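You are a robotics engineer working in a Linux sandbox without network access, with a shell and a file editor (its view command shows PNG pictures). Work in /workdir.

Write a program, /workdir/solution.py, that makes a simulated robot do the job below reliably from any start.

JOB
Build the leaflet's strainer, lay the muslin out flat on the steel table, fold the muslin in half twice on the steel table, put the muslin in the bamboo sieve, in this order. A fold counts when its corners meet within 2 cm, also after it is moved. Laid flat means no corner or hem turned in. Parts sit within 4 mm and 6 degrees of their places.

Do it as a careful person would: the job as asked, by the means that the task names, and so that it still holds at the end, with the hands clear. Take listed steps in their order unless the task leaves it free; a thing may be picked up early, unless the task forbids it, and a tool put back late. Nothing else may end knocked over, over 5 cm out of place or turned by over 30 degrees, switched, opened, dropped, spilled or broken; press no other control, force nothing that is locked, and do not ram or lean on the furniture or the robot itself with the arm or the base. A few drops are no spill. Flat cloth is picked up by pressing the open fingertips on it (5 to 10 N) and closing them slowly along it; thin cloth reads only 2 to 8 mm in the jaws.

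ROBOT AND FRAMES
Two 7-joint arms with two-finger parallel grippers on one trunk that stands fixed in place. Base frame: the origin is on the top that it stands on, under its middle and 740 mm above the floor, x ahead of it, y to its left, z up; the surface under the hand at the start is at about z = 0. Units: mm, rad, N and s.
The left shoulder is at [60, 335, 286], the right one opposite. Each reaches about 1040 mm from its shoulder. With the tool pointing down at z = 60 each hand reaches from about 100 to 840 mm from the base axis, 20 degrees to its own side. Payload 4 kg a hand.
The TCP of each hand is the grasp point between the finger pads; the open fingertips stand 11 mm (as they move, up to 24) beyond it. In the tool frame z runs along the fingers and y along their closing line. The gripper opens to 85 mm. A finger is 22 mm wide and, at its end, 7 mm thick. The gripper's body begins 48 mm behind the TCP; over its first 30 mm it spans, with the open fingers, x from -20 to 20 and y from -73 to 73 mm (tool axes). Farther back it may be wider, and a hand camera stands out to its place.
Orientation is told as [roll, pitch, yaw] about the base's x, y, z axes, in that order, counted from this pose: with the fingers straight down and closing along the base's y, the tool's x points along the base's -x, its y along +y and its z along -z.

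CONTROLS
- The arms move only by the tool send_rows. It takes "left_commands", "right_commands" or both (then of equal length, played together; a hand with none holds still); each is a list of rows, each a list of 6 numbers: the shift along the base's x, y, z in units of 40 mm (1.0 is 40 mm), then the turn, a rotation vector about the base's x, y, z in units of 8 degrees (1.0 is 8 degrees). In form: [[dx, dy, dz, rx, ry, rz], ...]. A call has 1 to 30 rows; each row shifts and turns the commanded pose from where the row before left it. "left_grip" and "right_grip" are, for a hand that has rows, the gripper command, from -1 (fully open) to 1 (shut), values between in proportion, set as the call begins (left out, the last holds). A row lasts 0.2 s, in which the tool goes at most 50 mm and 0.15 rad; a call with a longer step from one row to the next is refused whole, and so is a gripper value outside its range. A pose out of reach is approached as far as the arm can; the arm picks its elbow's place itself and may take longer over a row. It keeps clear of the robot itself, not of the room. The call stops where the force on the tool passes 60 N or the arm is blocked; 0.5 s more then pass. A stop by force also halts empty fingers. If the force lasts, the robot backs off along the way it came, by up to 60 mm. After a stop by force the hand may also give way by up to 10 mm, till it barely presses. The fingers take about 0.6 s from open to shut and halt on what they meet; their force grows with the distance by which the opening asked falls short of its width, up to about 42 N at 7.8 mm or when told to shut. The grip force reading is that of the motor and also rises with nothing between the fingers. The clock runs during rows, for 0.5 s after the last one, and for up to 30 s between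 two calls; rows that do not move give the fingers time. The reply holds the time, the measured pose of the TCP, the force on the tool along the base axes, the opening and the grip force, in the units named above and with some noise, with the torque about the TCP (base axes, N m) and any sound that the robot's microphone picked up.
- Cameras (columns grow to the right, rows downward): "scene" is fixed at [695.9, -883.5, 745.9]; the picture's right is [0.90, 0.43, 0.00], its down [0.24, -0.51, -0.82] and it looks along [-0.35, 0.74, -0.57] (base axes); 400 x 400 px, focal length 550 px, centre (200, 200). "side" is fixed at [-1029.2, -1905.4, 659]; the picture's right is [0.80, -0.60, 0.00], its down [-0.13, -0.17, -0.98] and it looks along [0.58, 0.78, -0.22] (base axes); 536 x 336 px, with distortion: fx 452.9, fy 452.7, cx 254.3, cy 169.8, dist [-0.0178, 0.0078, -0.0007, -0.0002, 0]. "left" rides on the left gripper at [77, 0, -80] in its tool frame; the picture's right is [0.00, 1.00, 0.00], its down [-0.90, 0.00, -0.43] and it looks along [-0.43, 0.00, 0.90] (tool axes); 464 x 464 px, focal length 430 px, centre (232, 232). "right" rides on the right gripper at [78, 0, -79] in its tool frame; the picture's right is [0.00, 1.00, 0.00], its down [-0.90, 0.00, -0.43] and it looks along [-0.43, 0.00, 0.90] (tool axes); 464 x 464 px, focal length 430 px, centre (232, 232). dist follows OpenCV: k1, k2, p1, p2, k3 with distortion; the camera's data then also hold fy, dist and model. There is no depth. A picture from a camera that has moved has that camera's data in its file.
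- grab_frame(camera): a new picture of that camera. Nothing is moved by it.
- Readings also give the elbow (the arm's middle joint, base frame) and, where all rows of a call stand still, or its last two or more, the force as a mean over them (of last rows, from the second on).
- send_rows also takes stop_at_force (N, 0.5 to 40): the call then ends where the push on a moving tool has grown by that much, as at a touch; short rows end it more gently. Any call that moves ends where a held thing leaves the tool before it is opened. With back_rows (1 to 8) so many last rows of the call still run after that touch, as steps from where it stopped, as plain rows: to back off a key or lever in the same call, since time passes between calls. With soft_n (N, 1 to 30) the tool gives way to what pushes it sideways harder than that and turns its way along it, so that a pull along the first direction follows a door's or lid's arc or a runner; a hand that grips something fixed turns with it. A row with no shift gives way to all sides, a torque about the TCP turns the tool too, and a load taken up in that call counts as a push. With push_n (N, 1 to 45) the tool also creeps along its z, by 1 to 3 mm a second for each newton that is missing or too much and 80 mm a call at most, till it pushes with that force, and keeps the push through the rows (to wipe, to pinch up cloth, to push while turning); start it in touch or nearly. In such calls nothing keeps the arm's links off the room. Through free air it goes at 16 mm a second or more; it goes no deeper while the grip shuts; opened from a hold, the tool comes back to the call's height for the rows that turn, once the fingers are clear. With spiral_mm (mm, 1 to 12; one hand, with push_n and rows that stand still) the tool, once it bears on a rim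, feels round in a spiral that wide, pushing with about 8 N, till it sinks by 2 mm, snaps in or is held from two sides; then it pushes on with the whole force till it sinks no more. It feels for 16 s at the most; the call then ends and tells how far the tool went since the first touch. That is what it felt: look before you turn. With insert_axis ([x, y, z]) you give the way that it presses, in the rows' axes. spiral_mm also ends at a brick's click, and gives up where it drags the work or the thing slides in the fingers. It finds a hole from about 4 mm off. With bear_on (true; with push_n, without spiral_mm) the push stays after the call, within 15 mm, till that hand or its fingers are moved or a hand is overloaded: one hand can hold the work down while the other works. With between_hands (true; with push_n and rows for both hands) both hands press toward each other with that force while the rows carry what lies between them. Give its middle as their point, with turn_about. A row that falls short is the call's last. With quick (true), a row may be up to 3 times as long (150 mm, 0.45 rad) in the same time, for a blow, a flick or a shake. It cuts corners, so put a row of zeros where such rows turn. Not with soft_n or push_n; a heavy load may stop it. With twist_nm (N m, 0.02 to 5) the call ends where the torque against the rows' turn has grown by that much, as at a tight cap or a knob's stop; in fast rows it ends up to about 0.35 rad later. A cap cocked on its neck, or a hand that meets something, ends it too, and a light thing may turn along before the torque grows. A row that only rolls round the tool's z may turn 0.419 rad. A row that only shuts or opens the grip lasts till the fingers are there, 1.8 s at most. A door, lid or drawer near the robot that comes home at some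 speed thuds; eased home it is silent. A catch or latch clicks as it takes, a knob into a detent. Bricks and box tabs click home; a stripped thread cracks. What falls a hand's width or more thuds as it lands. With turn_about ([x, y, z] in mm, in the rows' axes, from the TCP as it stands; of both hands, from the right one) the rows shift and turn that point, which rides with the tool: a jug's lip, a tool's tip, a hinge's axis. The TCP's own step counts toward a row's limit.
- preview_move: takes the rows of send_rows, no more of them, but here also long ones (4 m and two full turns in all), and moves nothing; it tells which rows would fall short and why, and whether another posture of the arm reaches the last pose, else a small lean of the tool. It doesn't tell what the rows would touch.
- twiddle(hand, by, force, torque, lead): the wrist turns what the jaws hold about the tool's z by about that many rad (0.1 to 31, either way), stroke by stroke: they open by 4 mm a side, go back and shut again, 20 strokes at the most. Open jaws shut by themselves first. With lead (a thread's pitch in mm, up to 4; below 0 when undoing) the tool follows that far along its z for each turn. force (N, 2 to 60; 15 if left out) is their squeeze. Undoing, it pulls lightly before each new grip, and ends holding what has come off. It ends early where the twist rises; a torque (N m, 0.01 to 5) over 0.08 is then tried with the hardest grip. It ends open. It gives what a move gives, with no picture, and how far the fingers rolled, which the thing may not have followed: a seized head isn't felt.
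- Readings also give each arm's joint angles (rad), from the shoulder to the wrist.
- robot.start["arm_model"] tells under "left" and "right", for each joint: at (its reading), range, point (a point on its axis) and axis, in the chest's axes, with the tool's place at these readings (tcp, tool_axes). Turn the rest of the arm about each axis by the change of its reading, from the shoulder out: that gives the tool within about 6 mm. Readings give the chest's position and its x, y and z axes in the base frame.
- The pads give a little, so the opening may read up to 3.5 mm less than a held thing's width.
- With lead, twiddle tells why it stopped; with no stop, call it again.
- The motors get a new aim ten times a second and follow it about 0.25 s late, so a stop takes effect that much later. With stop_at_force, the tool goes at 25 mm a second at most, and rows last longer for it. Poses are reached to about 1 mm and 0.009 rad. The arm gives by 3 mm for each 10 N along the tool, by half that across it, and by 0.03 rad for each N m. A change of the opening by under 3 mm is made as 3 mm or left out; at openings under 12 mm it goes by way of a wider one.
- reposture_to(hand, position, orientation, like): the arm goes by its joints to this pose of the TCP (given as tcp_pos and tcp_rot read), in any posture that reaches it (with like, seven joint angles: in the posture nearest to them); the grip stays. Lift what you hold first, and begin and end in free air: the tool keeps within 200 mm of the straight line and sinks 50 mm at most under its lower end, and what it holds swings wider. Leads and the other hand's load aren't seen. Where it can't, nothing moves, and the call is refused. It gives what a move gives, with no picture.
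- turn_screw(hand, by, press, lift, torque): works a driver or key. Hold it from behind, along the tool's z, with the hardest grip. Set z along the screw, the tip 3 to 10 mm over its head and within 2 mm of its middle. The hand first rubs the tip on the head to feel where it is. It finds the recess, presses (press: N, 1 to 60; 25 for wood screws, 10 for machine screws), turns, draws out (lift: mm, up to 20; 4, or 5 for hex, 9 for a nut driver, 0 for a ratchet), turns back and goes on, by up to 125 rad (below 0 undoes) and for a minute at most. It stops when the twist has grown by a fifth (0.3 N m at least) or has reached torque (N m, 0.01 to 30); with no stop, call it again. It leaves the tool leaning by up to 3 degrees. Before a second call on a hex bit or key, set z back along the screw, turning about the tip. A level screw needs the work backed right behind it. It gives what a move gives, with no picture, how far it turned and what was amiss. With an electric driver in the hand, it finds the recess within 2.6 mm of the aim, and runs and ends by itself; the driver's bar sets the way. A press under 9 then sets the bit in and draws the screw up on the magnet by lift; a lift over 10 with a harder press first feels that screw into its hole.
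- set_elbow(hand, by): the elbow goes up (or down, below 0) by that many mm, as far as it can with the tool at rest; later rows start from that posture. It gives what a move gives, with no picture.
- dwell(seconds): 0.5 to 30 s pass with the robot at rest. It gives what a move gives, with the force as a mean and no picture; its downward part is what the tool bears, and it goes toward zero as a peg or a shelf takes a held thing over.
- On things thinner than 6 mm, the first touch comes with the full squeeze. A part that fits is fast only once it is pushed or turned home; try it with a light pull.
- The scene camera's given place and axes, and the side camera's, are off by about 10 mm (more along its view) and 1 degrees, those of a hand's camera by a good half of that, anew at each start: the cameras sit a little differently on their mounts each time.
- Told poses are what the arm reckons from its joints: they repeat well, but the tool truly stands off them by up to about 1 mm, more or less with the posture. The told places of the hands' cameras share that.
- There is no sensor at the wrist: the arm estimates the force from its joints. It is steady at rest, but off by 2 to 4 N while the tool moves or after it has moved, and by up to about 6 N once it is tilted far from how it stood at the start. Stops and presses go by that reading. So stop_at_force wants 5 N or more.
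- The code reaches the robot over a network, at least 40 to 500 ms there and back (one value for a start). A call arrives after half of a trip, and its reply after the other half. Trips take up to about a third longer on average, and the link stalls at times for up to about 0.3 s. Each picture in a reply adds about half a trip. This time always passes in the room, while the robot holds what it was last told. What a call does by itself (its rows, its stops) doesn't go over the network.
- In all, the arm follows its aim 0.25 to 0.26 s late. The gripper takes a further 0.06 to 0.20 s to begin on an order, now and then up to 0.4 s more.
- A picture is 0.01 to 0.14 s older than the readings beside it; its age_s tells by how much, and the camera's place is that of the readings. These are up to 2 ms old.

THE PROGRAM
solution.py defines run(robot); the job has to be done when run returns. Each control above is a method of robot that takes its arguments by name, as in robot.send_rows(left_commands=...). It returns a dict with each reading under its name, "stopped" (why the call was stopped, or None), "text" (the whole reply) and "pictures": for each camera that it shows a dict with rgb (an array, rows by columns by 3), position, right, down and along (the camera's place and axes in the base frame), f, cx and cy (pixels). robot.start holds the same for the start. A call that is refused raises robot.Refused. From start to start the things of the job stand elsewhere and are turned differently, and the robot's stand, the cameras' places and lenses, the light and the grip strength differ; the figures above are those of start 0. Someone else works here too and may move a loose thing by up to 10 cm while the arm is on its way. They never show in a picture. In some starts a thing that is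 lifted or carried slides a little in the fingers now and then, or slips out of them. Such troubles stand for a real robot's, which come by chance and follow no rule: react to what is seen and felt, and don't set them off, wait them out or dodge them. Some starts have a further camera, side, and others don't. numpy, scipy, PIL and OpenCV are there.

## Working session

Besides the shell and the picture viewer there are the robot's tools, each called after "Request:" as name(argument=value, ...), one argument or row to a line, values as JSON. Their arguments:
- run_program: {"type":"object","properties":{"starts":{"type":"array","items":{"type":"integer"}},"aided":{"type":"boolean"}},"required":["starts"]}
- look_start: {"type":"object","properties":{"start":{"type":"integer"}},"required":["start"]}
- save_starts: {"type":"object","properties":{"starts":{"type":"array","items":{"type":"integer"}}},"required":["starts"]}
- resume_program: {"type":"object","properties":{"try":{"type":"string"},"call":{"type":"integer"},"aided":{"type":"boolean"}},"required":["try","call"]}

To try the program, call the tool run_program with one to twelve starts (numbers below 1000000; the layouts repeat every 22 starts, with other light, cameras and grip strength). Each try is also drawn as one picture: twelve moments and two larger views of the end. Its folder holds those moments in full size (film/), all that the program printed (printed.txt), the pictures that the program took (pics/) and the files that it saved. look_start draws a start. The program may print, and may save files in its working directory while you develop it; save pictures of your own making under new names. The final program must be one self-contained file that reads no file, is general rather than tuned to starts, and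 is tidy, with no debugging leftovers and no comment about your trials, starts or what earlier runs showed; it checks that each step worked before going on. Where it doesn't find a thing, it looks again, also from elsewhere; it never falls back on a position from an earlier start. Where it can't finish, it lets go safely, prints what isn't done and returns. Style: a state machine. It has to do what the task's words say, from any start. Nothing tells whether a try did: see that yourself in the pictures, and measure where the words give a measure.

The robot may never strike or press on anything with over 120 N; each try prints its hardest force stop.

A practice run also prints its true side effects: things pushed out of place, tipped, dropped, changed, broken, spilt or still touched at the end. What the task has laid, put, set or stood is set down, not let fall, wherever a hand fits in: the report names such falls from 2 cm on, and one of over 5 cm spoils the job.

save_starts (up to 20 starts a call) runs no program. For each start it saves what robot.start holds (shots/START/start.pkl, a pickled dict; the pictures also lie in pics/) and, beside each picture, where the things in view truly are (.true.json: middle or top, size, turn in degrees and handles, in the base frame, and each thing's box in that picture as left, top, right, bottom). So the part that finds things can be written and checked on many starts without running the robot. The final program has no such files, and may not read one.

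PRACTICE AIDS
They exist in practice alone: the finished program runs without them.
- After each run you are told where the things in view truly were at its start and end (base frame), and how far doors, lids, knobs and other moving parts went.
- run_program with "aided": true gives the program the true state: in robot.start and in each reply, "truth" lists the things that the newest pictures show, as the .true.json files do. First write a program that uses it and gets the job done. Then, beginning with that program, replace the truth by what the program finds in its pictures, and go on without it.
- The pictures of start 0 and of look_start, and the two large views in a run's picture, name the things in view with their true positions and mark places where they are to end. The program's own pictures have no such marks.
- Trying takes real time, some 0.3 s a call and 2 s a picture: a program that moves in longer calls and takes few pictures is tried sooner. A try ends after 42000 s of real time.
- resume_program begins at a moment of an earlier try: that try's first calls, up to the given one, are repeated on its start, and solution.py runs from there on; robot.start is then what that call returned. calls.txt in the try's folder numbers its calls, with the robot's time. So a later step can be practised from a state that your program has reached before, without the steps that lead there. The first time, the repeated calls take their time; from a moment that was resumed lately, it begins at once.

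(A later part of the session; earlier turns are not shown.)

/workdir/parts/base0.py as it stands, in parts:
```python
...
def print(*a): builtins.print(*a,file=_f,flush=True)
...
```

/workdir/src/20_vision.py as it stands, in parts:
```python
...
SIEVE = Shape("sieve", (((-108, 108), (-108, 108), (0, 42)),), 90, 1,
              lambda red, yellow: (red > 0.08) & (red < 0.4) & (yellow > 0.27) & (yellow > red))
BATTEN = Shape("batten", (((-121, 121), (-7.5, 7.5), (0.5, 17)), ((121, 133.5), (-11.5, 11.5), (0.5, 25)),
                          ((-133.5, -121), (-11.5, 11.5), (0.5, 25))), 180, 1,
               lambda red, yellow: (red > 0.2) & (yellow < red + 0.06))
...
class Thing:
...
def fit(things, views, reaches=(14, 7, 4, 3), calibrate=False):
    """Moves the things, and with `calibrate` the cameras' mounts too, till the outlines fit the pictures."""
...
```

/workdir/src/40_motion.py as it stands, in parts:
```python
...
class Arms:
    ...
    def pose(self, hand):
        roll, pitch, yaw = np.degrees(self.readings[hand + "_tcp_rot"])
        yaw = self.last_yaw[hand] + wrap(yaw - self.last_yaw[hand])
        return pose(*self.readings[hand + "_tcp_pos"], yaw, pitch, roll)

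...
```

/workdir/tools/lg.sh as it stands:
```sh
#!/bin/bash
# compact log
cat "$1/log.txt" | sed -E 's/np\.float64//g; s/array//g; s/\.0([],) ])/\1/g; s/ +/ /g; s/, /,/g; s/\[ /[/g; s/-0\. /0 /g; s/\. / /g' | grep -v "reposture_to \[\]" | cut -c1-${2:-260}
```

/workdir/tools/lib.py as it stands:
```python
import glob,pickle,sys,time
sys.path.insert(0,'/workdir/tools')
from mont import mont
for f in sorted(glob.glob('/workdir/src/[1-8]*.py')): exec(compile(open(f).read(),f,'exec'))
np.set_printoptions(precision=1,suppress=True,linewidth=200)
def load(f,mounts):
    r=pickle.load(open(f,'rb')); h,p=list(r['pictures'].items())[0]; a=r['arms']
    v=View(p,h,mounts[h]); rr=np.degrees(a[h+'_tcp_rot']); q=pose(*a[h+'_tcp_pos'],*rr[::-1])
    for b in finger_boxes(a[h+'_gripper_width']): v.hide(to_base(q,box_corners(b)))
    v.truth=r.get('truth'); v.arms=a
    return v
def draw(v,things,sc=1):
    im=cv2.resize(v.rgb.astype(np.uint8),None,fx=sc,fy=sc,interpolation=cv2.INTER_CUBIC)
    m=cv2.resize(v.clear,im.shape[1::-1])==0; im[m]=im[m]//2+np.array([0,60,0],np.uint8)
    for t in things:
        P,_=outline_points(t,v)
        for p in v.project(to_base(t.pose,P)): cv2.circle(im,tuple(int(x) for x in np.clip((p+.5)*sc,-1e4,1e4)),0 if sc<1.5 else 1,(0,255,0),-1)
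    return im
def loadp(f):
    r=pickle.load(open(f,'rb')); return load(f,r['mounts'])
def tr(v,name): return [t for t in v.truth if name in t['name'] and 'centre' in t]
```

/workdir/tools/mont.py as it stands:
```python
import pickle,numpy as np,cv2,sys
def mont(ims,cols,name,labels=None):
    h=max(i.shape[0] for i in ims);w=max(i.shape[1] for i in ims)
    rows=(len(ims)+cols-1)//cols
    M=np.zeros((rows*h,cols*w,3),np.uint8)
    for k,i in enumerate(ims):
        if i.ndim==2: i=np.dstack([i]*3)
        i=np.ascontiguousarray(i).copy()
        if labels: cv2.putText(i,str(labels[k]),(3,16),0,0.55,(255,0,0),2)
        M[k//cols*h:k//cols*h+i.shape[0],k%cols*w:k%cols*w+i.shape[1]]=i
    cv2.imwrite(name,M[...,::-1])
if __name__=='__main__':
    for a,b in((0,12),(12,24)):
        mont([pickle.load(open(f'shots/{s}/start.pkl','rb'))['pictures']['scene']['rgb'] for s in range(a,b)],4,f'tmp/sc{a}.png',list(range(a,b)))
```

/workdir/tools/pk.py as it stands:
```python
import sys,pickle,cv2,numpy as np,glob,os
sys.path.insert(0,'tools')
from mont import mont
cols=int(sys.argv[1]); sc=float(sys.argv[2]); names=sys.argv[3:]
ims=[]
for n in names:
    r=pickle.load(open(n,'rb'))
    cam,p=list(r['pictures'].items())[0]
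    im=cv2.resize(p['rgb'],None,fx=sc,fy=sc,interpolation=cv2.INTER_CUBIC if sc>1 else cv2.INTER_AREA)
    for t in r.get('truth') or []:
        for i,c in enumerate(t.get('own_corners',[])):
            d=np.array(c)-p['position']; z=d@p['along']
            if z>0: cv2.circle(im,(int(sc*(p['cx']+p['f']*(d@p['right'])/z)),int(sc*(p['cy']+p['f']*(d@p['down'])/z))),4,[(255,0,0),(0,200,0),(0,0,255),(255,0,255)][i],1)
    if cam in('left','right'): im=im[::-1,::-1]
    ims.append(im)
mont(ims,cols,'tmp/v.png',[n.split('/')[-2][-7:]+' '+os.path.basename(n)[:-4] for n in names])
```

Request:
run_program(
  starts=[1,2,3,4,5,6,7,8,10,12,13,15],
  aided=true,
)

```text
start 1: the program ran to its end; ended at 373 s after 191 calls; force stops 0; side effects: none; picture: runs/011_start1/film.png
truly, at the start (base frame, mm): sieve batten middle [402.0, 360.0, 13.0], turned -88.0 degrees; sieve batten middle [502.0, 361.0, 13.0], turned -74.0 degrees; bamboo sieve middle [261.0, 332.0, 21.0], turned 0.0 degrees; muslin middle [304.0, 47.0, 17.0], its own corners [[406.0, 7.0, 1.0], [360.0, 85.0, 2.0], [201.0, 85.0, 1.0], [269.0, -52.0, 1.0]], 20% lying open; steel table top [270.0, 46.0, 0.0], turned 90.0 degrees; bamboo sieve top [261.0, 332.0, 4.0], turned -180.0 degrees; strainer leaflet middle [545.0, -37.0, 133.0], turned -93.0 degrees; light switch rocker middle [684.0, 250.0, 453.0], turned to 7.0 degrees (shut -7.0, open 7.0); blue syrup pan middle [290.0, -270.0, 38.0], turned 0.0 degrees
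truly, at the end (base frame, mm): sieve batten middle [402.0, 360.0, 13.0], turned -88.0 degrees; sieve batten middle [502.0, 361.0, 13.0], turned -74.0 degrees; bamboo sieve middle [261.0, 332.0, 21.0], turned 0.0 degrees; muslin middle [304.0, 47.0, 17.0], its own corners [[406.0, 7.0, 1.0], [360.0, 85.0, 2.0], [201.0, 85.0, 1.0], [269.0, -52.0, 1.0]], 20% lying open; steel table top [270.0, 46.0, 0.0], turned 90.0 degrees; bamboo sieve top [261.0, 332.0, 4.0], turned -180.0 degrees; light switch rocker middle [684.0, 250.0, 453.0], turned to 7.0 degrees (shut -7.0, open 7.0); strainer leaflet middle [545.0, -37.0, 133.0], turned -93.0 degrees
truly, parts that move: light switch rocker turns from -7 (shut) to 7 (open) degrees: 7 at the start, 7 to 7 on the way, 7 at the end
setback the batten is not where it was
setback the batten is not where it was
setback the batten is not where it was
setback the batten is not where it was
setback the batten is not where it was
setback the batten is not where it was
setback the batten is not where it was
setback the batten is not where it was
setback the batten is not where it was

start 2: the program ran to its end; ended at 425 s after 197 calls; force stops 0; side effects: none; picture: runs/011_start2/film.png
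truly, at the start (base frame, mm): sieve batten middle [411.0, 173.0, 13.0], turned -99.0 degrees; sieve batten middle [571.0, 226.0, 13.0], turned -63.0 degrees; bamboo sieve middle [206.0, 151.0, 21.0], turned -90.0 degrees; muslin middle [327.0, -89.0, 14.0], its own corners [[438.0, -74.0, 1.0], [353.0, -16.0, 1.0], [257.0, -122.0, 2.0], [345.0, -202.0, 2.0]], 23% lying open; bamboo sieve top [206.0, 151.0, 4.0], turned 90.0 degrees; strainer leaflet middle [595.0, -178.0, 133.0], turned -95.0 degrees; light switch rocker middle [735.0, 150.0, 453.0], turned to 7.0 degrees (shut -7.0, open 7.0); blue syrup pan middle [340.0, -370.0, 38.0], turned 0.0 degrees
truly, at the end (base frame, mm): sieve batten middle [340.0, -425.0, 79.0], turned -180.0 degrees; sieve batten middle [340.0, -316.0, 79.0], turned 0.0 degrees; bamboo sieve middle [341.0, -368.0, 104.0], turned -90.0 degrees; muslin middle [327.0, -89.0, 14.0], its own corners [[438.0, -74.0, 1.0], [353.0, -16.0, 1.0], [257.0, -122.0, 2.0], [345.0, -202.0, 2.0]], 23% lying open; steel table top [320.0, -55.0, 0.0], turned 90.0 degrees; bamboo sieve top [341.0, -368.0, 87.0], turned 180.0 degrees; light switch rocker middle [735.0, 150.0, 453.0], turned to 7.0 degrees (shut -7.0, open 7.0); strainer leaflet middle [595.0, -178.0, 133.0], turned -95.0 degrees
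truly, parts that move: light switch rocker turns from -7 (shut) to 7 (open) degrees: 7 at the start, 7 to 7 on the way, 7 at the end
setback stopped in row 7 (right hand): the held thing left the tool; the commanded pose is now the measured one
setback the pan or the held sieve is not where it was
setback the pan or the held sieve is not where it was

start 3: the program ran to its end; ended at 523 s after 229 calls; force stops 0; side effects: none; picture: runs/011_start3/film.png
truly, at the start (base frame, mm): sieve batten middle [441.0, 201.0, 13.0], turned -97.0 degrees; sieve batten middle [594.0, 263.0, 13.0], turned -97.0 degrees; bamboo sieve middle [253.0, 229.0, 21.0], turned 81.0 degrees; muslin middle [241.0, -55.0, 17.0], its own corners [[346.0, -100.0, 1.0], [317.0, -2.0, 1.0], [139.0, -34.0, 1.0], [206.0, -158.0, 1.0]], 23% lying open; steel table top [320.0, -55.0, 0.0], turned 90.0 degrees; bamboo sieve top [253.0, 229.0, 4.0], turned -99.0 degrees; strainer leaflet middle [590.0, -122.0, 133.0], turned -89.0 degrees; blue syrup pan middle [340.0, -370.0, 38.0], turned 0.0 degrees; door middle [772.0, 899.0, 259.0], turned to 0.0 degrees (shut 0.0, open 100.0)
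truly, at the end (base frame, mm): sieve batten middle [339.0, -424.0, 79.0], turned -180.0 degrees; sieve batten middle [340.0, -315.0, 79.0], turned -180.0 degrees; bamboo sieve middle [342.0, -372.0, 104.0], turned 90.0 degrees; muslin middle [241.0, -55.0, 17.0], its own corners [[346.0, -100.0, 1.0], [317.0, -2.0, 1.0], [139.0, -34.0, 1.0], [206.0, -158.0, 1.0]], 23% lying open; steel table top [320.0, -55.0, 0.0], turned 90.0 degrees; bamboo sieve top [342.0, -372.0, 87.0], turned -180.0 degrees; strainer leaflet middle [590.0, -122.0, 133.0], turned -89.0 degrees
truly, parts that move: door turns from 0 (shut) to 100 (open) degrees: 0 at the start, 0 to 0 on the way, 0 at the end; light switch rocker turns from -7 (shut) to 7 (open) degrees: 7 at the start, 7 to 7 on the way, 7 at the end
setback the pan or the held sieve is not where it was
setback the pan or the held sieve is not where it was
setback the pan or the held sieve is not where it was

start 4: the program ran to its end; ended at 266 s after 115 calls; force stops 0; side effects: none; picture: runs/011_start4/film.png
truly, at the start (base frame, mm): sieve batten middle [460.0, 294.0, 13.0], turned -87.0 degrees; sieve batten middle [596.0, 264.0, 13.0], turned -66.0 degrees; bamboo sieve middle [284.0, 243.0, 21.0], turned 165.0 degrees; muslin middle [324.0, -47.0, 14.0], its own corners [[443.0, -45.0, 1.0], [369.0, 4.0, 1.0], [231.0, -73.0, 1.0], [270.0, -164.0, 1.0]], 26% lying open; steel table top [320.0, -4.0, 0.0], turned 90.0 degrees; bamboo sieve top [284.0, 243.0, 4.0], turned -15.0 degrees; strainer leaflet middle [591.0, -132.0, 133.0], turned -88.0 degrees; blue syrup pan middle [340.0, -320.0, 38.0], turned 0.0 degrees; light switch rocker middle [734.0, 200.0, 453.0], turned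 to 7.0 degrees (shut -7.0, open 7.0)
truly, at the end (base frame, mm): sieve batten middle [342.0, -376.0, 79.0], turned 0.0 degrees; sieve batten middle [341.0, -266.0, 79.0], turned 0.0 degrees; bamboo sieve middle [340.0, -321.0, 104.0], turned -180.0 degrees; muslin middle [324.0, -47.0, 14.0], its own corners [[443.0, -45.0, 1.0], [369.0, 4.0, 1.0], [231.0, -73.0, 1.0], [270.0, -164.0, 1.0]], 26% lying open; steel table top [320.0, -4.0, 0.0], turned 90.0 degrees; bamboo sieve top [340.0, -321.0, 87.0], turned -180.0 degrees; light switch rocker middle [734.0, 200.0, 453.0], turned to 7.0 degrees (shut -7.0, open 7.0); strainer leaflet middle [591.0, -132.0, 133.0], turned -88.0 degrees
truly, parts that move: light switch rocker turns from -7 (shut) to 7 (open) degrees: 7 at the start, 7 to 7 on the way, 7 at the end

start 5: the program ran to its end; ended at 286 s after 135 calls; force stops 0; side effects: none; picture: runs/011_start5/film.png
truly, at the start (base frame, mm): sieve batten middle [433.0, 271.0, 13.0], turned -93.0 degrees; sieve batten middle [573.0, 263.0, 13.0], turned -107.0 degrees; bamboo sieve middle [277.0, 225.0, 21.0], turned 8.0 degrees; muslin middle [345.0, -60.0, 15.0], its own corners [[461.0, -95.0, 3.0], [402.0, -29.0, 1.0], [254.0, -65.0, 1.0], [276.0, -157.0, 1.0]], 25% lying open; steel table top [320.0, -4.0, 0.0], turned 90.0 degrees; bamboo sieve top [277.0, 225.0, 4.0], turned -172.0 degrees; strainer leaflet middle [576.0, -129.0, 133.0], turned -91.0 degrees; light switch rocker middle [735.0, 200.0, 453.0], turned to 7.0 degrees (shut -7.0, open 7.0); blue syrup pan middle [340.0, -320.0, 38.0], turned 0.0 degrees
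truly, at the end (base frame, mm): sieve batten middle [341.0, -376.0, 79.0], turned 0.0 degrees; sieve batten middle [339.0, -266.0, 79.0], turned 180.0 degrees; bamboo sieve middle [341.0, -320.0, 104.0], turned 0.0 degrees; muslin middle [345.0, -60.0, 15.0], its own corners [[461.0, -95.0, 3.0], [402.0, -29.0, 1.0], [254.0, -65.0, 1.0], [276.0, -157.0, 1.0]], 25% lying open; steel table top [320.0, -4.0, 0.0], turned 90.0 degrees; bamboo sieve top [341.0, -320.0, 87.0], turned 180.0 degrees; strainer leaflet middle [576.0, -129.0, 133.0], turned -91.0 degrees; light switch rocker middle [735.0, 200.0, 453.0], turned to 7.0 degrees (shut -7.0, open 7.0)
truly, parts that move: light switch rocker turns from -7 (shut) to 7 (open) degrees: 7 at the start, 7 to 7 on the way, 7 at the end
setback stopped in row 5 (left hand): the held thing left the tool; the commanded pose is now the measured one

start 6: the program ran to its end; ended at 397 s after 201 calls; force stops 0; side effects: none; picture: runs/011_start6/film.png
truly, at the start (base frame, mm): sieve batten middle [459.0, 272.0, 13.0], turned -90.0 degrees; sieve batten middle [621.0, 278.0, 13.0], turned -93.0 degrees; bamboo sieve middle [248.0, 204.0, 21.0], turned 9.0 degrees; muslin middle [382.0, -44.0, 13.0], its own corners [[496.0, -64.0, 1.0], [445.0, 15.0, 2.0], [317.0, -115.0, 1.0], [361.0, -146.0, 1.0]], 23% lying open; steel table top [320.0, -4.0, 0.0], turned 90.0 degrees; bamboo sieve top [248.0, 204.0, 4.0], turned -171.0 degrees; strainer leaflet middle [612.0, -137.0, 133.0], turned -88.0 degrees; light switch rocker middle [735.0, 200.0, 453.0], turned to 7.0 degrees (shut -7.0, open 7.0); blue syrup pan middle [340.0, -320.0, 38.0], turned 0.0 degrees
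truly, at the end (base frame, mm): sieve batten middle [341.0, -375.0, 79.0], turned 0.0 degrees; sieve batten middle [651.0, 277.0, 12.0], turned -91.0 degrees; bamboo sieve middle [248.0, 204.0, 21.0], turned 9.0 degrees; muslin middle [382.0, -44.0, 13.0], its own corners [[496.0, -64.0, 1.0], [445.0, 15.0, 2.0], [317.0, -115.0, 1.0], [361.0, -146.0, 1.0]], 23% lying open; steel table top [320.0, -4.0, 0.0], turned 90.0 degrees; bamboo sieve top [248.0, 204.0, 4.0], turned -171.0 degrees; light switch rocker middle [735.0, 200.0, 453.0], turned to 7.0 degrees (shut -7.0, open 7.0); strainer leaflet middle [612.0, -137.0, 133.0], turned -88.0 degrees
truly, parts that move: light switch rocker turns from -7 (shut) to 7 (open) degrees: 7 at the start, 7 to 7 on the way, 7 at the end
setback stopped in row 4 (left hand): the held thing left the tool; the commanded pose is now the measured one
setback the batten is not where it was
setback the batten is not where it was
setback the batten is not where it was
setback the batten is not where it was
setback the batten is not where it was
setback the batten is not where it was
setback the batten is not where it was

start 7: the program ran to its end; ended at 252 s after 113 calls; force stops 0; side effects: none; picture: runs/011_start7/film.png
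truly, at the start (base frame, mm): sieve batten middle [473.0, 302.0, 13.0], turned -90.0 degrees; sieve batten middle [592.0, 279.0, 13.0], turned 89.0 degrees; bamboo sieve middle [295.0, 264.0, 21.0], turned 170.0 degrees; muslin middle [302.0, -28.0, 11.0], its own corners [[416.0, -55.0, 1.0], [366.0, 20.0, 2.0], [212.0, -26.0, 1.0], [192.0, -157.0, 1.0]], 30% lying open; steel table top [320.0, -4.0, 0.0], turned 90.0 degrees; bamboo sieve top [295.0, 264.0, 4.0], turned -10.0 degrees; strainer leaflet middle [593.0, -94.0, 133.0], turned -91.0 degrees; light switch rocker middle [734.0, 200.0, 453.0], turned to 7.0 degrees (shut -7.0, open 7.0); blue syrup pan middle [340.0, -320.0, 38.0], turned 0.0 degrees
truly, at the end (base frame, mm): sieve batten middle [341.0, -374.0, 79.0], turned 0.0 degrees; sieve batten middle [340.0, -265.0, 79.0], turned 0.0 degrees; bamboo sieve middle [341.0, -319.0, 104.0], turned -180.0 degrees; muslin middle [302.0, -28.0, 11.0], its own corners [[416.0, -55.0, 1.0], [366.0, 20.0, 2.0], [212.0, -26.0, 1.0], [192.0, -157.0, 1.0]], 30% lying open; steel table top [320.0, -4.0, 0.0], turned 90.0 degrees; bamboo sieve top [341.0, -319.0, 87.0], turned -180.0 degrees; strainer leaflet middle [593.0, -94.0, 133.0], turned -91.0 degrees; light switch rocker middle [734.0, 200.0, 453.0], turned to 7.0 degrees (shut -7.0, open 7.0)
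truly, parts that move: light switch rocker turns from -7 (shut) to 7 (open) degrees: 7 at the start, 7 to 7 on the way, 7 at the end

start 8: the program ran to its end; ended at 274 s after 117 calls; force stops 0; side effects: none; picture: runs/011_start8/film.png
truly, at the start (base frame, mm): sieve batten middle [455.0, 307.0, 13.0], turned -90.0 degrees; sieve batten middle [605.0, 271.0, 13.0], turned -72.0 degrees; bamboo sieve middle [269.0, 246.0, 21.0], turned 28.0 degrees; muslin middle [327.0, -68.0, 15.0], its own corners [[445.0, -82.0, 1.0], [393.0, -8.0, 1.0], [276.0, -82.0, 4.0], [253.0, -160.0, 1.0]], 24% lying open; steel table top [320.0, -4.0, 0.0], turned 90.0 degrees; bamboo sieve top [269.0, 246.0, 4.0], turned -152.0 degrees; strainer leaflet middle [608.0, -121.0, 133.0], turned -95.0 degrees; light switch rocker middle [734.0, 200.0, 453.0], turned to 7.0 degrees (shut -7.0, open 7.0); blue syrup pan middle [340.0, -320.0, 38.0], turned 0.0 degrees
truly, at the end (base frame, mm): sieve batten middle [341.0, -374.0, 79.0], turned 0.0 degrees; sieve batten middle [340.0, -265.0, 79.0], turned 0.0 degrees; bamboo sieve middle [341.0, -318.0, 104.0], turned 0.0 degrees; muslin middle [327.0, -68.0, 15.0], its own corners [[445.0, -82.0, 1.0], [393.0, -8.0, 1.0], [276.0, -82.0, 4.0], [253.0, -160.0, 1.0]], 24% lying open; steel table top [320.0, -4.0, 0.0], turned 90.0 degrees; bamboo sieve top [341.0, -318.0, 87.0], turned -180.0 degrees; light switch rocker middle [734.0, 200.0, 453.0], turned to 7.0 degrees (shut -7.0, open 7.0); strainer leaflet middle [608.0, -121.0, 133.0], turned -95.0 degrees
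truly, parts that move: light switch rocker turns from -7 (shut) to 7 (open) degrees: 7 at the start, 7 to 7 on the way, 7 at the end

start 10: the program ran to its end; ended at 281 s after 146 calls; force stops 0; side effects: none; picture: runs/011_start10/film.png
truly, at the start (base frame, mm): sieve batten middle [448.0, 312.0, 13.0], turned -98.0 degrees; sieve batten middle [594.0, 312.0, 13.0], turned -66.0 degrees; bamboo sieve middle [244.0, 220.0, 21.0], turned 95.0 degrees; muslin middle [380.0, -42.0, 16.0], its own corners [[486.0, -92.0, 1.0], [465.0, 6.0, 2.0], [295.0, -72.0, 1.0], [322.0, -144.0, 1.0]], 24% lying open; steel table top [320.0, -4.0, 0.0], turned 90.0 degrees; bamboo sieve top [244.0, 220.0, 4.0], turned -85.0 degrees; light switch rocker middle [735.0, 200.0, 453.0], turned to 7.0 degrees (shut -7.0, open 7.0); strainer leaflet middle [600.0, -118.0, 133.0], turned -83.0 degrees; blue syrup pan middle [340.0, -320.0, 38.0], turned 0.0 degrees
truly, at the end (base frame, mm): sieve batten middle [448.0, 312.0, 13.0], turned -98.0 degrees; sieve batten middle [594.0, 312.0, 13.0], turned -66.0 degrees; bamboo sieve middle [244.0, 220.0, 21.0], turned 95.0 degrees; muslin middle [380.0, -42.0, 16.0], its own corners [[486.0, -92.0, 1.0], [465.0, 6.0, 2.0], [295.0, -72.0, 1.0], [322.0, -144.0, 1.0]], 24% lying open; steel table top [320.0, -4.0, 0.0], turned 90.0 degrees; bamboo sieve top [244.0, 220.0, 4.0], turned -85.0 degrees; light switch rocker middle [735.0, 200.0, 453.0], turned to 7.0 degrees (shut -7.0, open 7.0); strainer leaflet middle [600.0, -118.0, 133.0], turned -83.0 degrees
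truly, parts that move: light switch rocker turns from -7 (shut) to 7 (open) degrees: 7 at the start, 7 to 7 on the way, 7 at the end
setback no clear way for the right hand
setback no clear way for the right hand
setback no clear way for the right hand
setback no clear way for the right hand
setback no clear way for the right hand
setback no clear way for the right hand
setback no clear way for the right hand
setback no clear way for the right hand
setback no clear way for the right hand

start 12: the program ran to its end; ended at 251 s after 114 calls; force stops 0; side effects: none; picture: runs/011_start12/film.png
truly, at the start (base frame, mm): sieve batten middle [495.0, 222.0, 13.0], turned -89.0 degrees; sieve batten middle [629.0, 295.0, 13.0], turned -80.0 degrees; bamboo sieve middle [269.0, 219.0, 21.0], turned -100.0 degrees; muslin middle [258.0, -27.0, 16.0], its own corners [[380.0, 12.0, 2.0], [315.0, 80.0, 2.0], [193.0, -60.0, 1.0], [263.0, -137.0, 1.0]], 27% lying open; steel table top [320.0, -4.0, 0.0], turned 90.0 degrees; bamboo sieve top [269.0, 219.0, 4.0], turned 80.0 degrees; strainer leaflet middle [602.0, -176.0, 133.0], turned -91.0 degrees; blue syrup pan middle [340.0, -320.0, 38.0], turned 0.0 degrees; light switch rocker middle [735.0, 200.0, 453.0], turned to 7.0 degrees (shut -7.0, open 7.0)
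truly, at the end (base frame, mm): sieve batten middle [341.0, -375.0, 79.0], turned 0.0 degrees; sieve batten middle [340.0, -265.0, 79.0], turned 0.0 degrees; bamboo sieve middle [342.0, -319.0, 104.0], turned -90.0 degrees; muslin middle [258.0, -27.0, 16.0], its own corners [[380.0, 12.0, 2.0], [315.0, 80.0, 2.0], [193.0, -60.0, 1.0], [263.0, -137.0, 1.0]], 27% lying open; steel table top [320.0, -4.0, 0.0], turned 90.0 degrees; bamboo sieve top [342.0, -319.0, 87.0], turned 180.0 degrees; light switch rocker middle [735.0, 200.0, 453.0], turned to 7.0 degrees (shut -7.0, open 7.0); strainer leaflet middle [602.0, -176.0, 133.0], turned -91.0 degrees
truly, parts that move: light switch rocker turns from -7 (shut) to 7 (open) degrees: 7 at the start, 7 to 7 on the way, 7 at the end

start 13: the program ran to its end; ended at 241 s after 115 calls; force stops 0; side effects: none; picture: runs/011_start13/film.png
truly, at the start (base frame, mm): sieve batten middle [451.0, 262.0, 13.0], turned -89.0 degrees; sieve batten middle [556.0, 225.0, 13.0], turned -65.0 degrees; bamboo sieve middle [273.0, 264.0, 21.0], turned 12.0 degrees; muslin middle [288.0, 19.0, 16.0], its own corners [[396.0, 32.0, 4.0], [325.0, 86.0, 1.0], [246.0, -22.0, 12.0], [278.0, -93.0, 1.0]], 23% lying open; steel table top [320.0, -4.0, 0.0], turned 90.0 degrees; bamboo sieve top [273.0, 264.0, 4.0], turned -168.0 degrees; strainer leaflet middle [607.0, -159.0, 133.0], turned -96.0 degrees; blue syrup pan middle [340.0, -320.0, 38.0], turned 0.0 degrees; light switch rocker middle [734.0, 200.0, 453.0], turned to 7.0 degrees (shut -7.0, open 7.0)
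truly, at the end (base frame, mm): sieve batten middle [342.0, -375.0, 79.0], turned 0.0 degrees; sieve batten middle [340.0, -265.0, 79.0], turned 0.0 degrees; bamboo sieve middle [341.0, -319.0, 104.0], turned 0.0 degrees; muslin middle [288.0, 19.0, 16.0], its own corners [[396.0, 32.0, 4.0], [325.0, 86.0, 1.0], [246.0, -22.0, 12.0], [278.0, -93.0, 1.0]], 23% lying open; steel table top [320.0, -4.0, 0.0], turned 90.0 degrees; bamboo sieve top [341.0, -319.0, 87.0], turned -180.0 degrees; light switch rocker middle [734.0, 200.0, 453.0], turned to 7.0 degrees (shut -7.0, open 7.0); strainer leaflet middle [607.0, -159.0, 133.0], turned -96.0 degrees
truly, parts that move: light switch rocker turns from -7 (shut) to 7 (open) degrees: 7 at the start, 7 to 7 on the way, 7 at the end

start 15: the program ran to its end; ended at 263 s after 115 calls; force stops 0; side effects: none; picture: runs/011_start15/film.png
truly, at the start (base frame, mm): sieve batten middle [442.0, 260.0, 13.0], turned -86.0 degrees; sieve batten middle [590.0, 158.0, 13.0], turned -50.0 degrees; bamboo sieve middle [269.0, 189.0, 21.0], turned 75.0 degrees; muslin middle [382.0, -80.0, 14.0], its own corners [[494.0, -104.0, 1.0], [461.0, -7.0, 1.0], [313.0, -92.0, 1.0], [300.0, -175.0, 1.0]], 26% lying open; steel table top [320.0, -55.0, 0.0], turned 90.0 degrees; bamboo sieve top [269.0, 189.0, 4.0], turned -105.0 degrees; strainer leaflet middle [609.0, -188.0, 133.0], turned -90.0 degrees; light switch rocker middle [735.0, 150.0, 453.0], turned to 7.0 degrees (shut -7.0, open 7.0); blue syrup pan middle [340.0, -370.0, 38.0], turned 0.0 degrees
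truly, at the end (base frame, mm): sieve batten middle [340.0, -425.0, 79.0], turned 0.0 degrees; sieve batten middle [341.0, -315.0, 79.0], turned 0.0 degrees; bamboo sieve middle [341.0, -368.0, 104.0], turned 90.0 degrees; muslin middle [382.0, -80.0, 14.0], its own corners [[494.0, -104.0, 1.0], [461.0, -7.0, 1.0], [313.0, -92.0, 1.0], [300.0, -175.0, 1.0]], 26% lying open; steel table top [320.0, -55.0, 0.0], turned 90.0 degrees; bamboo sieve top [341.0, -368.0, 87.0], turned 180.0 degrees; light switch rocker middle [735.0, 150.0, 453.0], turned to 7.0 degrees (shut -7.0, open 7.0); strainer leaflet middle [609.0, -188.0, 133.0], turned -90.0 degrees
truly, parts that move: light switch rocker turns from -7 (shut) to 7 (open) degrees: 7 at the start, 7 to 7 on the way, 7 at the end
```

```bash
cd /workdir; for s in 1 6 10; do echo == $s; tools/lg.sh runs/011_start$s 230 | head -9; done; for s in 2 3; do echo == $s;  tools/lg.sh runs/011_start$s 300 | grep -B1 "SETBACK the pan" | grep held\ ; done; grep -n "" runs/011_start1/calls.txt | sed -n 28,45p | cut -c1-150
```

```text
== 1
[20 t48 r67] survey {'left': ([-1.8,0.9,0.2,-0.2,0 ,0 ]),'right': ([1.4,-1.5,-7.3,0 ,-0.1,0.4])} [449 -35 0 -3 26 0.] 680 -407 499.0
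[26 t75 r84] panfit [291.2 -271.4 0 -0.2 0 0 ] 2 0.81
[26 t75 r84] pan [291.2 -271.4 0 -0.2 0 0 ] 0.81 [] [([290,-270,38],0,0)] [([402,360,13],-88,0),([502,361,13],-74,0),([261,332,21],0,0)]
[37 t95 r107] SETBACK the batten is not where it was
[44 t107 r116] panfit [291.2 -271.1 0 -0.3 0 0 ] 2 0.82
[44 t107 r116] pan [291.2 -271.1 0 -0.3 0 0 ] 0.82 [] [([290,-270,38],0,0)] [([402,360,13],-88,0),([502,361,13],-74,0),([261,332,21],0,0)]
[55 t127 r131] SETBACK the batten is not where it was
[62 t139 r142] panfit [291.4 -271.3 0 -0.2 0 0 ] 2 0.74
[62 t139 r142] pan [291.4 -271.3 0 -0.2 0 0 ] 0.74 [] [([290,-270,38],0,0)] [([402,360,13],-88,0),([502,361,13],-74,0),([261,332,21],0,0)]
== 6
[18 t36 r67] survey {'left': ([5.9,-0.3,4.2,-0.5,0.1,0 ]),'right': ([9.8,1.6,-1.1,-0.1,-0.4,-0.7])} [518 -137 0 1.5 26 0 ] 731 -455 451.0
[24 t65 r85] panfit [340.3 -319.9 0 0.1 0 0 ] 1.98 0.9
[24 t65 r85] pan [340.3 -319.9 0 0.1 0 0 ] 0.9 [] [([340,-320,38],0,0)] [([459,272,13],-90,0),([621,278,13],-93,0),([248,204,21],9,0)]
[42 t110 r129] held [(([341.2,-374.7,115.3,180 ,0.2,-0.1]),(0.98)),(([341.2,-374.7,115.3,180 ,0.2,-0.1]),(0.98))] expected [339.7 -374.6 115.2 180 0.1 -0.1] pan [340.6 -319.9] 0.91 [([341,-375,128],0,0),([621,278,13],-93,0),([248,
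[45 t115 r134] touched right [339.1 -375.1 95.1 180.1 -20.1 0 ] True [0.6 -0.1 -0.1 0.2 0 0 ] [-0.2 1 1.5] [([341,-375,79],0,0),([621,278,13],-93,0),([248,204,21],9,0)]
[51 t126 r143] panfit [340.3 -319.8 0 0.1 0 0 ] 1.83 0.94
[51 t126 r143] pan [340.3 -319.8 0 0.1 0 0 ] 0.94 [(([341.5,-374.7,66.4,0.3,0 ,0 ]),(0.95))] [([340,-320,38],0,0)] [([341,-375,79],0,0),([621,278,13],-93,0),([248,204,21],9,0)]
[66 t152 r168] ! send_rows ['stopped in row 4 (left hand): the held thing left the tool; the commanded pose is now the measured one']
[66 t152 r168] SETBACK stopped in row 4 (left hand): the held thing left the tool; the commanded pose is now the measured one
== 10
[19 t35 r67] survey {'left': ([1.8,-1.7,-6.2,0 ,0.1,0.2]),'right': ([4.8,1.1,4.3,-0.5,-0.2,-0.4])} [506 -128 0 6 26 0.] 728 -455 451.0
[26 t69 r92] panfit [340.9 -319.8 0 0 0 0 ] 2 0.91
[26 t69 r92] pan [340.9 -319.8 0 0 0 0 ] 0.91 [] [([340,-320,38],0,0)] [([448,312,13],-98,0),([594,312,13],-66,0),([244,220,21],95,0)]
[35 t84 r107] SETBACK no clear way for the right hand
[39 t92 r114] panfit [341 -319.9 0 0 0 0 ] 2 0.91
[39 t92 r114] pan [341 -319.9 0 0 0 0 ] 0.91 [] [([340,-320,38],0,0)] [([448,312,13],-98,0),([594,312,13],-66,0),([244,220,21],95,0)]
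[48 t108 r127] SETBACK no clear way for the right hand
[52 t116 r133] panfit [340.9 -319.8 0 0 0 0 ] 2 0.91
[52 t116 r133] pan [340.9 -319.8 0 0 0 0 ] 0.91 [] [([340,-320,38],0,0)] [([448,312,13],-98,0),([594,312,13],-66,0),([244,220,21],95,0)]
== 2
[121 t265 r259] held [(([338.6,-369.1,131.6,-0.1,0.2,1.1]),(0.97)),(([338.6,-369.1,131.6,-0.1,0.2,1.1]),(0.97))] expected [338.9 -369.1 132.9 -0.1 -0.2 0.3] pan [339.8 -369.8] 1 [([340,-425,79],-180,0),([340,-316,79],0,0),([339,-370,153],-90,0)]
[126 t276 r268] SETBACK the pan or the held sieve is not where it was
[151 t332 r311] held [(([339 ,-370.1,129.9,-0.2,0 ,0.5]),(1)),(([339 ,-370.1,129.9,-0.2,0 ,0.5]),(1))] expected [339.2 -370.1 132.3 -0.2 0.1 0.3] pan [339.4 -370 ] 1 [([340,-425,79],-180,0),([340,-316,79],0,0),([340,-371,150],-90,1)]
[156 t344 r320] SETBACK the pan or the held sieve is not where it was
== 3
[124 t301 r279] held [(([343 ,-369.7,133.9,-0.4,2 ,0.1]),(0.71)),(([343 ,-369.8,133.8,-0.4,2 ,0.1]),(0.71))] expected [339.6 -369.8 132.4 -0.4 -0.1 -0.1] pan [339.8 -370.3] 1 [([340,-425,79],180,0),([340,-314,79],180,0),([344,-370,156],90,4)]
[129 t311 r287] SETBACK the pan or the held sieve is not where it was
[154 t368 r329] held [(([343.7,-369.4,132.5,-0.2,1.2,0.5]),(0.65)),(([343.7,-369.4,132.5,-0.2,1.2,0.5]),(0.65))] expected [339.3 -369.4 132 -0.2 0.2 0.3] pan [340.1 -370.3] 1 [([339,-425,79],180,0),([340,-314,79],-180,0),([344,-371,157],90,4)]
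[159 t377 r337] SETBACK the pan or the held sieve is not where it was
[183 t428 r379] held [(([343.4,-368.8,131.8,0 ,0.3,2.3]),(0.53)),(([344.9,-368.8,131.8,0 ,-1.1,3 ]),(0.7))] expected [340 -368.9 131.4 0 -0.3 0.4] pan [340 -370.4] 1 [([339,-424,79],180,0),([340,-314,79],-180,0),([343,-370,159],90,1)]
[188 t438 r388] SETBACK the pan or the held sieve is not where it was
28:28 79.0 s grab_frame
29:29 79.4 s grab_frame
30:30 82.0 s send_rows
31:31 82.3 s grab_frame
32:32 82.7 s grab_frame
33:33 88.9 s send_rows
34:34 91.3 s send_rows
35:35 91.5 s grab_frame
36:36 94.7 s send_rows
37:37 94.9 s grab_frame
38:38 96.3 s send_rows
39:39 97.9 s send_rows
40:40 100.7 s send_rows
41:41 103.7 s send_rows
42:42 103.9 s grab_frame
43:43 107.2 s send_rows
44:44 107.5 s grab_frame
45:45 111.2 s send_rows
```

```bash
cd /workdir && ls runs/011_start6/*.pkl | sed 's/.*\/p//; s/.pkl//' | tr '\n' ' '; cat > tmp/t.py <<'E'
exec(open('/workdir/tools/lib.py').read())
ims=[]
for f,which in (('runs/011_start1/p035.pkl',0),('runs/011_start1/p037.pkl',0),('runs/011_start6/p198.pkl',-1)):
    pass
import glob
f6=sorted(glob.glob('runs/011_start6/p*.pkl'))[-6:-4]
for f in ['runs/011_start1/p035.pkl','runs/011_start1/p037.pkl']+f6+['runs/011_start2/p120.pkl','runs/011_start3/p123.pkl']:
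    v=loadp(f); ts=[]
    for t in tr(v,'batten')+tr(v,'bamboo'):
        sh=BATTEN if 'batten' in t['name'] else SIEVE
        th=Thing(sh,pose(*t['centre'][:2],t['centre'][2]-(13 if sh is BATTEN else 21),t['yaw']),pose(4,4,.01,2,.01,.01)); fit([th],[v],(6,4,3)); print(f[-16:],v.hand,t['centre'],th.pose,round(th.seen,2),round(th.match,2)); ts.append(th)
    ims.append(draw(v,ts))
mont(ims,3,'tmp/v.png')
E
python3 tmp/t.py
```

```text
004 005 007 008 010 011 013 014 017 018 022 024 026 027 029 030 033 035 041 049 051 053 054 056 057 060 062 071 073 075 076 078 079 082 084 089 091 093 094 096 097 100 102 107 109 111 112 114 115 118 120 125 127 129 130 132 133 136 138 143 145 147 148 150 151 154 156 161 163 165 166 168 169 172 174 179 181 183 184 186 187 190 192 197 198 200 201 _start1/p035.pkl left [402.0, 360.0, 13.0] [401.9 361.1  -0.  -88.1   0.   -0. ] 0.91 0.51
_start1/p035.pkl left [502.0, 361.0, 13.0] [501.3 364.2  -0.  -74.3  -0.    0. ] 0.82 0.89
_start1/p035.pkl left [261.0, 332.0, 21.0] [264.6 333.3  -0.   -0.3   0.   -0. ] 0.45 0.78
_start1/p037.pkl left [402.0, 360.0, 13.0] [402.  360.7   0.  -88.   -0.    0. ] 0.69 0.83
_start1/p037.pkl left [502.0, 361.0, 13.0] [503.2 361.3  -0.  -74.3   0.    0. ] 0.13 0.85
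_start1/p037.pkl left [261.0, 332.0, 21.0] [256.9 332.    0.    0.1  -0.    0. ] 0.13 0.83
_start6/p190.pkl left [341.0, -375.0, 79.0] [ 341. -375.   66.    0.    0.    0.] 0.0 0.0
_start6/p190.pkl left [651.0, 277.0, 12.0] [648.9 278.1  -1.  -91.1   0.    0. ] 0.96 0.43
_start6/p190.pkl left [248.0, 204.0, 21.0] [248. 204.   0.   9.   0.   0.] 0.0 0.0
_start6/p192.pkl left [341.0, -375.0, 79.0] [ 341. -375.   66.    0.    0.    0.] 0.0 0.0
_start6/p192.pkl left [651.0, 277.0, 12.0] [648.9 276.1  -1.  -91.2   0.    0. ] 0.71 0.45
_start6/p192.pkl left [248.0, 204.0, 21.0] [248. 204.   0.   9.   0.   0.] 0.0 0.0
_start2/p120.pkl left [340.0, -425.0, 79.0] [ 341.3 -427.7   66.  -179.8   -0.    -0. ] 1.0 0.21
_start2/p120.pkl left [340.0, -316.0, 79.0] [ 339.6 -314.    66.    -0.     0.     0. ] 1.0 0.45
_start2/p120.pkl left [339.0, -370.0, 153.0] [ 338.3 -370.3  132.   -90.1    0.    -0. ] 1.0 0.66
_start3/p123.pkl left [340.0, -425.0, 79.0] [ 342.5 -423.4   66.   178.1    0.     0. ] 1.0 0.17
_start3/p123.pkl left [340.0, -314.0, 79.0] [ 339.9 -315.2   66.   180.6   -0.     0. ] 1.0 0.52
_start3/p123.pkl left [344.0, -370.0, 156.0] [ 345.1 -369.3  135.    91.4   -0.    -0. ] 0.99 0.37
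```

View /workdir/tmp/v.png

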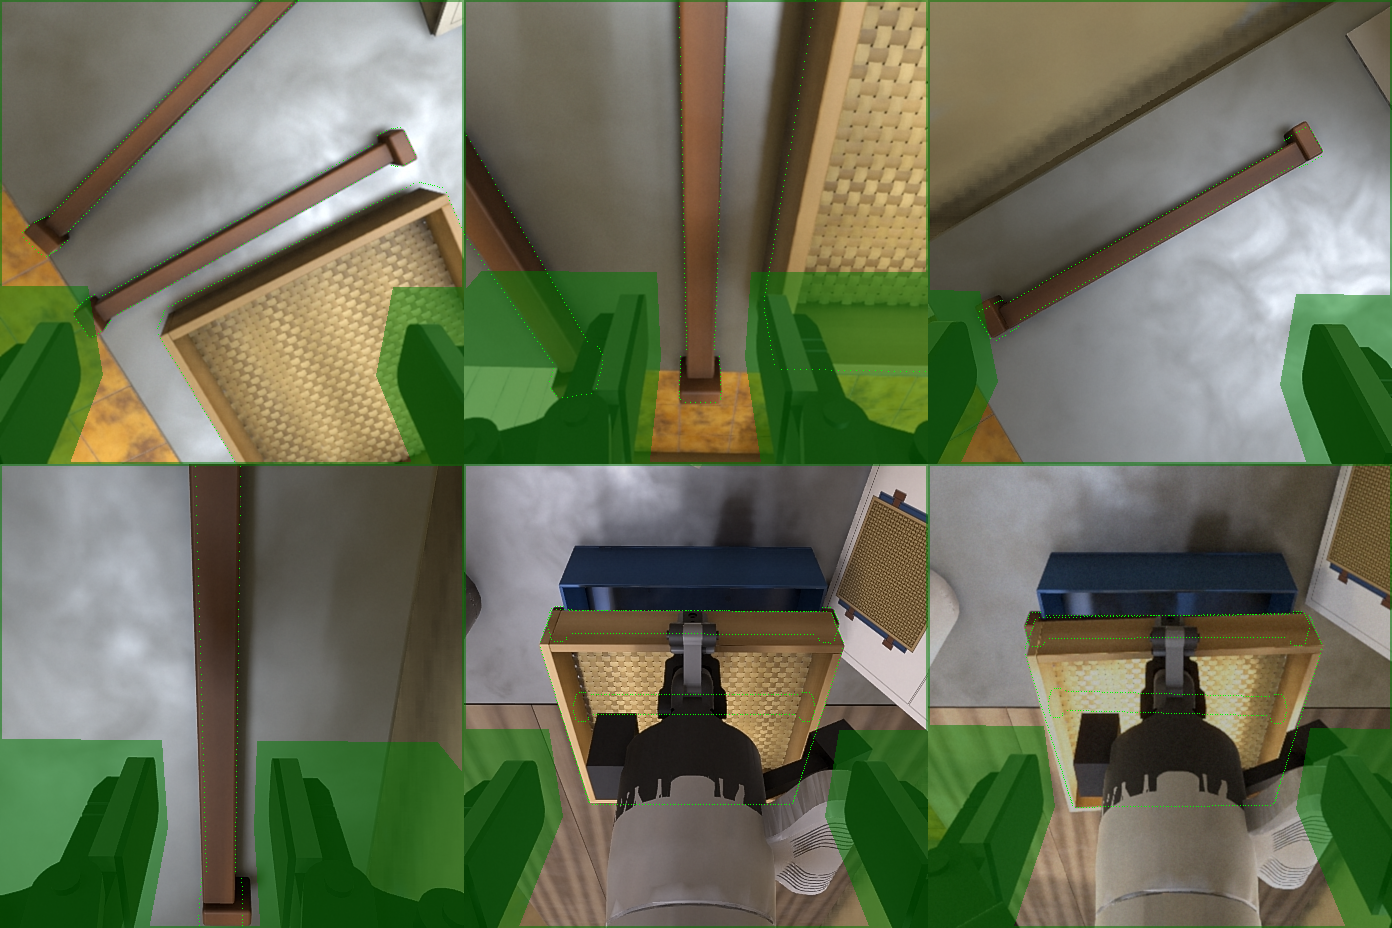

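```bash
cd /workdir && cat tools/t_plan.py | head -50; sed -n 27,38p runs/011_start10/calls.txt | tr '\n' ';'
```

```text
exec(open('/workdir/tools/lib.py').read())
import json
class FA(Arms):
    def __init__(s,room): s.room=room; s.P=dict(PARKED)
    def pose(s,h): return s.P[h].copy()
    def opening(s,h): return 32
def layout(s):
    T=[]
    for f in glob.glob(f'shots/{s}/pics/*.true.json'):
        j=json.load(open(f)); T+=j if isinstance(j,list) else j['things']
    U={(t['name'],tuple(t['centre'])):t for t in T if 'centre' in t}
    g=lambda n:[t for k,t in U.items() if k[0]==n]
    room=Room(); S=Strainer(FA(room),room)
    th=lambda sh,t:Thing(sh,pose(*t['centre'][:2],0,t['yaw']))
    S.pan=th(PAN,g('blue syrup pan')[0]); L=g('strainer leaflet')[0]; y=L['yaw']+90
    S.leaflet=Thing(LEAFLET,pose(*(np.array(L['centre'][:2])-96.5*direction(y)),0,y,26)); room.wall=S.pan.pose[0]+390
    room.left_edge=S.pan.pose[1]+765; room.right_edge=S.pan.pose[1]-135
    S.parts={BATTEN:[th(BATTEN,t) for t in g('sieve batten')],SIEVE:[th(SIEVE,t) for t in g('bamboo sieve')]}; S.update_room()
    return S
if __name__=='__main__':
  for L in LOOKOUTS+MORE_LOOKOUTS: print([round(strain(h,lookout(*w)),2) for h,w in zip(HANDS,L)])
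  for s in range(22):
    S=layout(s); A=S.arms; out=[]
    for h,m in zip(HANDS,(S.parts[SIEVE][0],S.pan)):
        A.P[h]=lookout(*LOOKOUTS[1][h=='right'])
        for turn,d in ((-80, 340), (0, 440), (80, 340)):
            v=A.viewpoint(h,at_height(m.pose,m.shape.size[2]),d,180+SIDE[h]*turn+np.arange(-30,31,15),(0,12,25,35)); out.append('%d/%d/%.1f/%d'%(v[3],v[4],strain(h,v),len(A.route(h,A.P[h],v)))); A.P[h]=v
    A.P=dict(PARKED)
    P=min([[(p,S.plan(p,q)) for p,q in zip(S.parts[BATTEN],o)] for o in itertools.permutations(SEATS[BATTEN])],key=lambda x:sum(a[1][0] for a in x))
    P+=[(p,S.plan(p,SEATS[SIEVE][0])) for p in S.parts[SIEVE]]
    for p,(c,h,hold,seat) in P:
        g=unwound(h,placed(p.pose,hold)); e=unwound(h,placed(placed(S.pan.pose,seat),hold))+pose(z=50); u=g.copy(); u[2]=e[2]; t=time.time()
        try: A.route(h,PARKED[h],g+pose(z=75)); r=A.route(h,u,e,balls_of(p,g),[p]); out.append('| %s %s %.1fs'%(h[0],r[1][:4].astype(int) if len(r)>1 else '-',time.time()-t))
        except Setback: out.append(f'| FAIL {h} {u} {e}')
    print(s,*out)
27 72.9 s send_rows;28 73.0 s grab_frame;29 73.3 s grab_frame;30 75.8 s send_rows;31 76.0 s grab_frame;32 76.2 s grab_frame;33 80.7 s send_rows;34 83.7 s send_rows;35 83.9 s grab_frame;36 89.4 s send_rows;37 89.5 s grab_frame;38 92.5 s send_rows;
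```

```bash
cd /workdir && for s in 2 3 4 5 7 8 12 13 15; do ls runs/011_start$s/*.pkl | tail -4 | head -2; done > tmp/l.txt; python3 tools/pk.py 6 0.6 $(cat tmp/l.txt); tools/lg.sh runs/011_start4 | tail -3
```

```text
[109 t259 r250] BUILT
[109 t259 r250] {'left': ([372.1,105.8,382.8,225 ,5.5,0 ]),'right': ([372.1,-68.5,382.8,135 ,5.5,0 ])} [0,0]
[112 t263 r253] {'left': ([398.6,90.1,382.8,195 ,5.5,0 ]),'right': ([398.6,-52.7,382.8,165 ,5.5,0 ])} [0,0]
```

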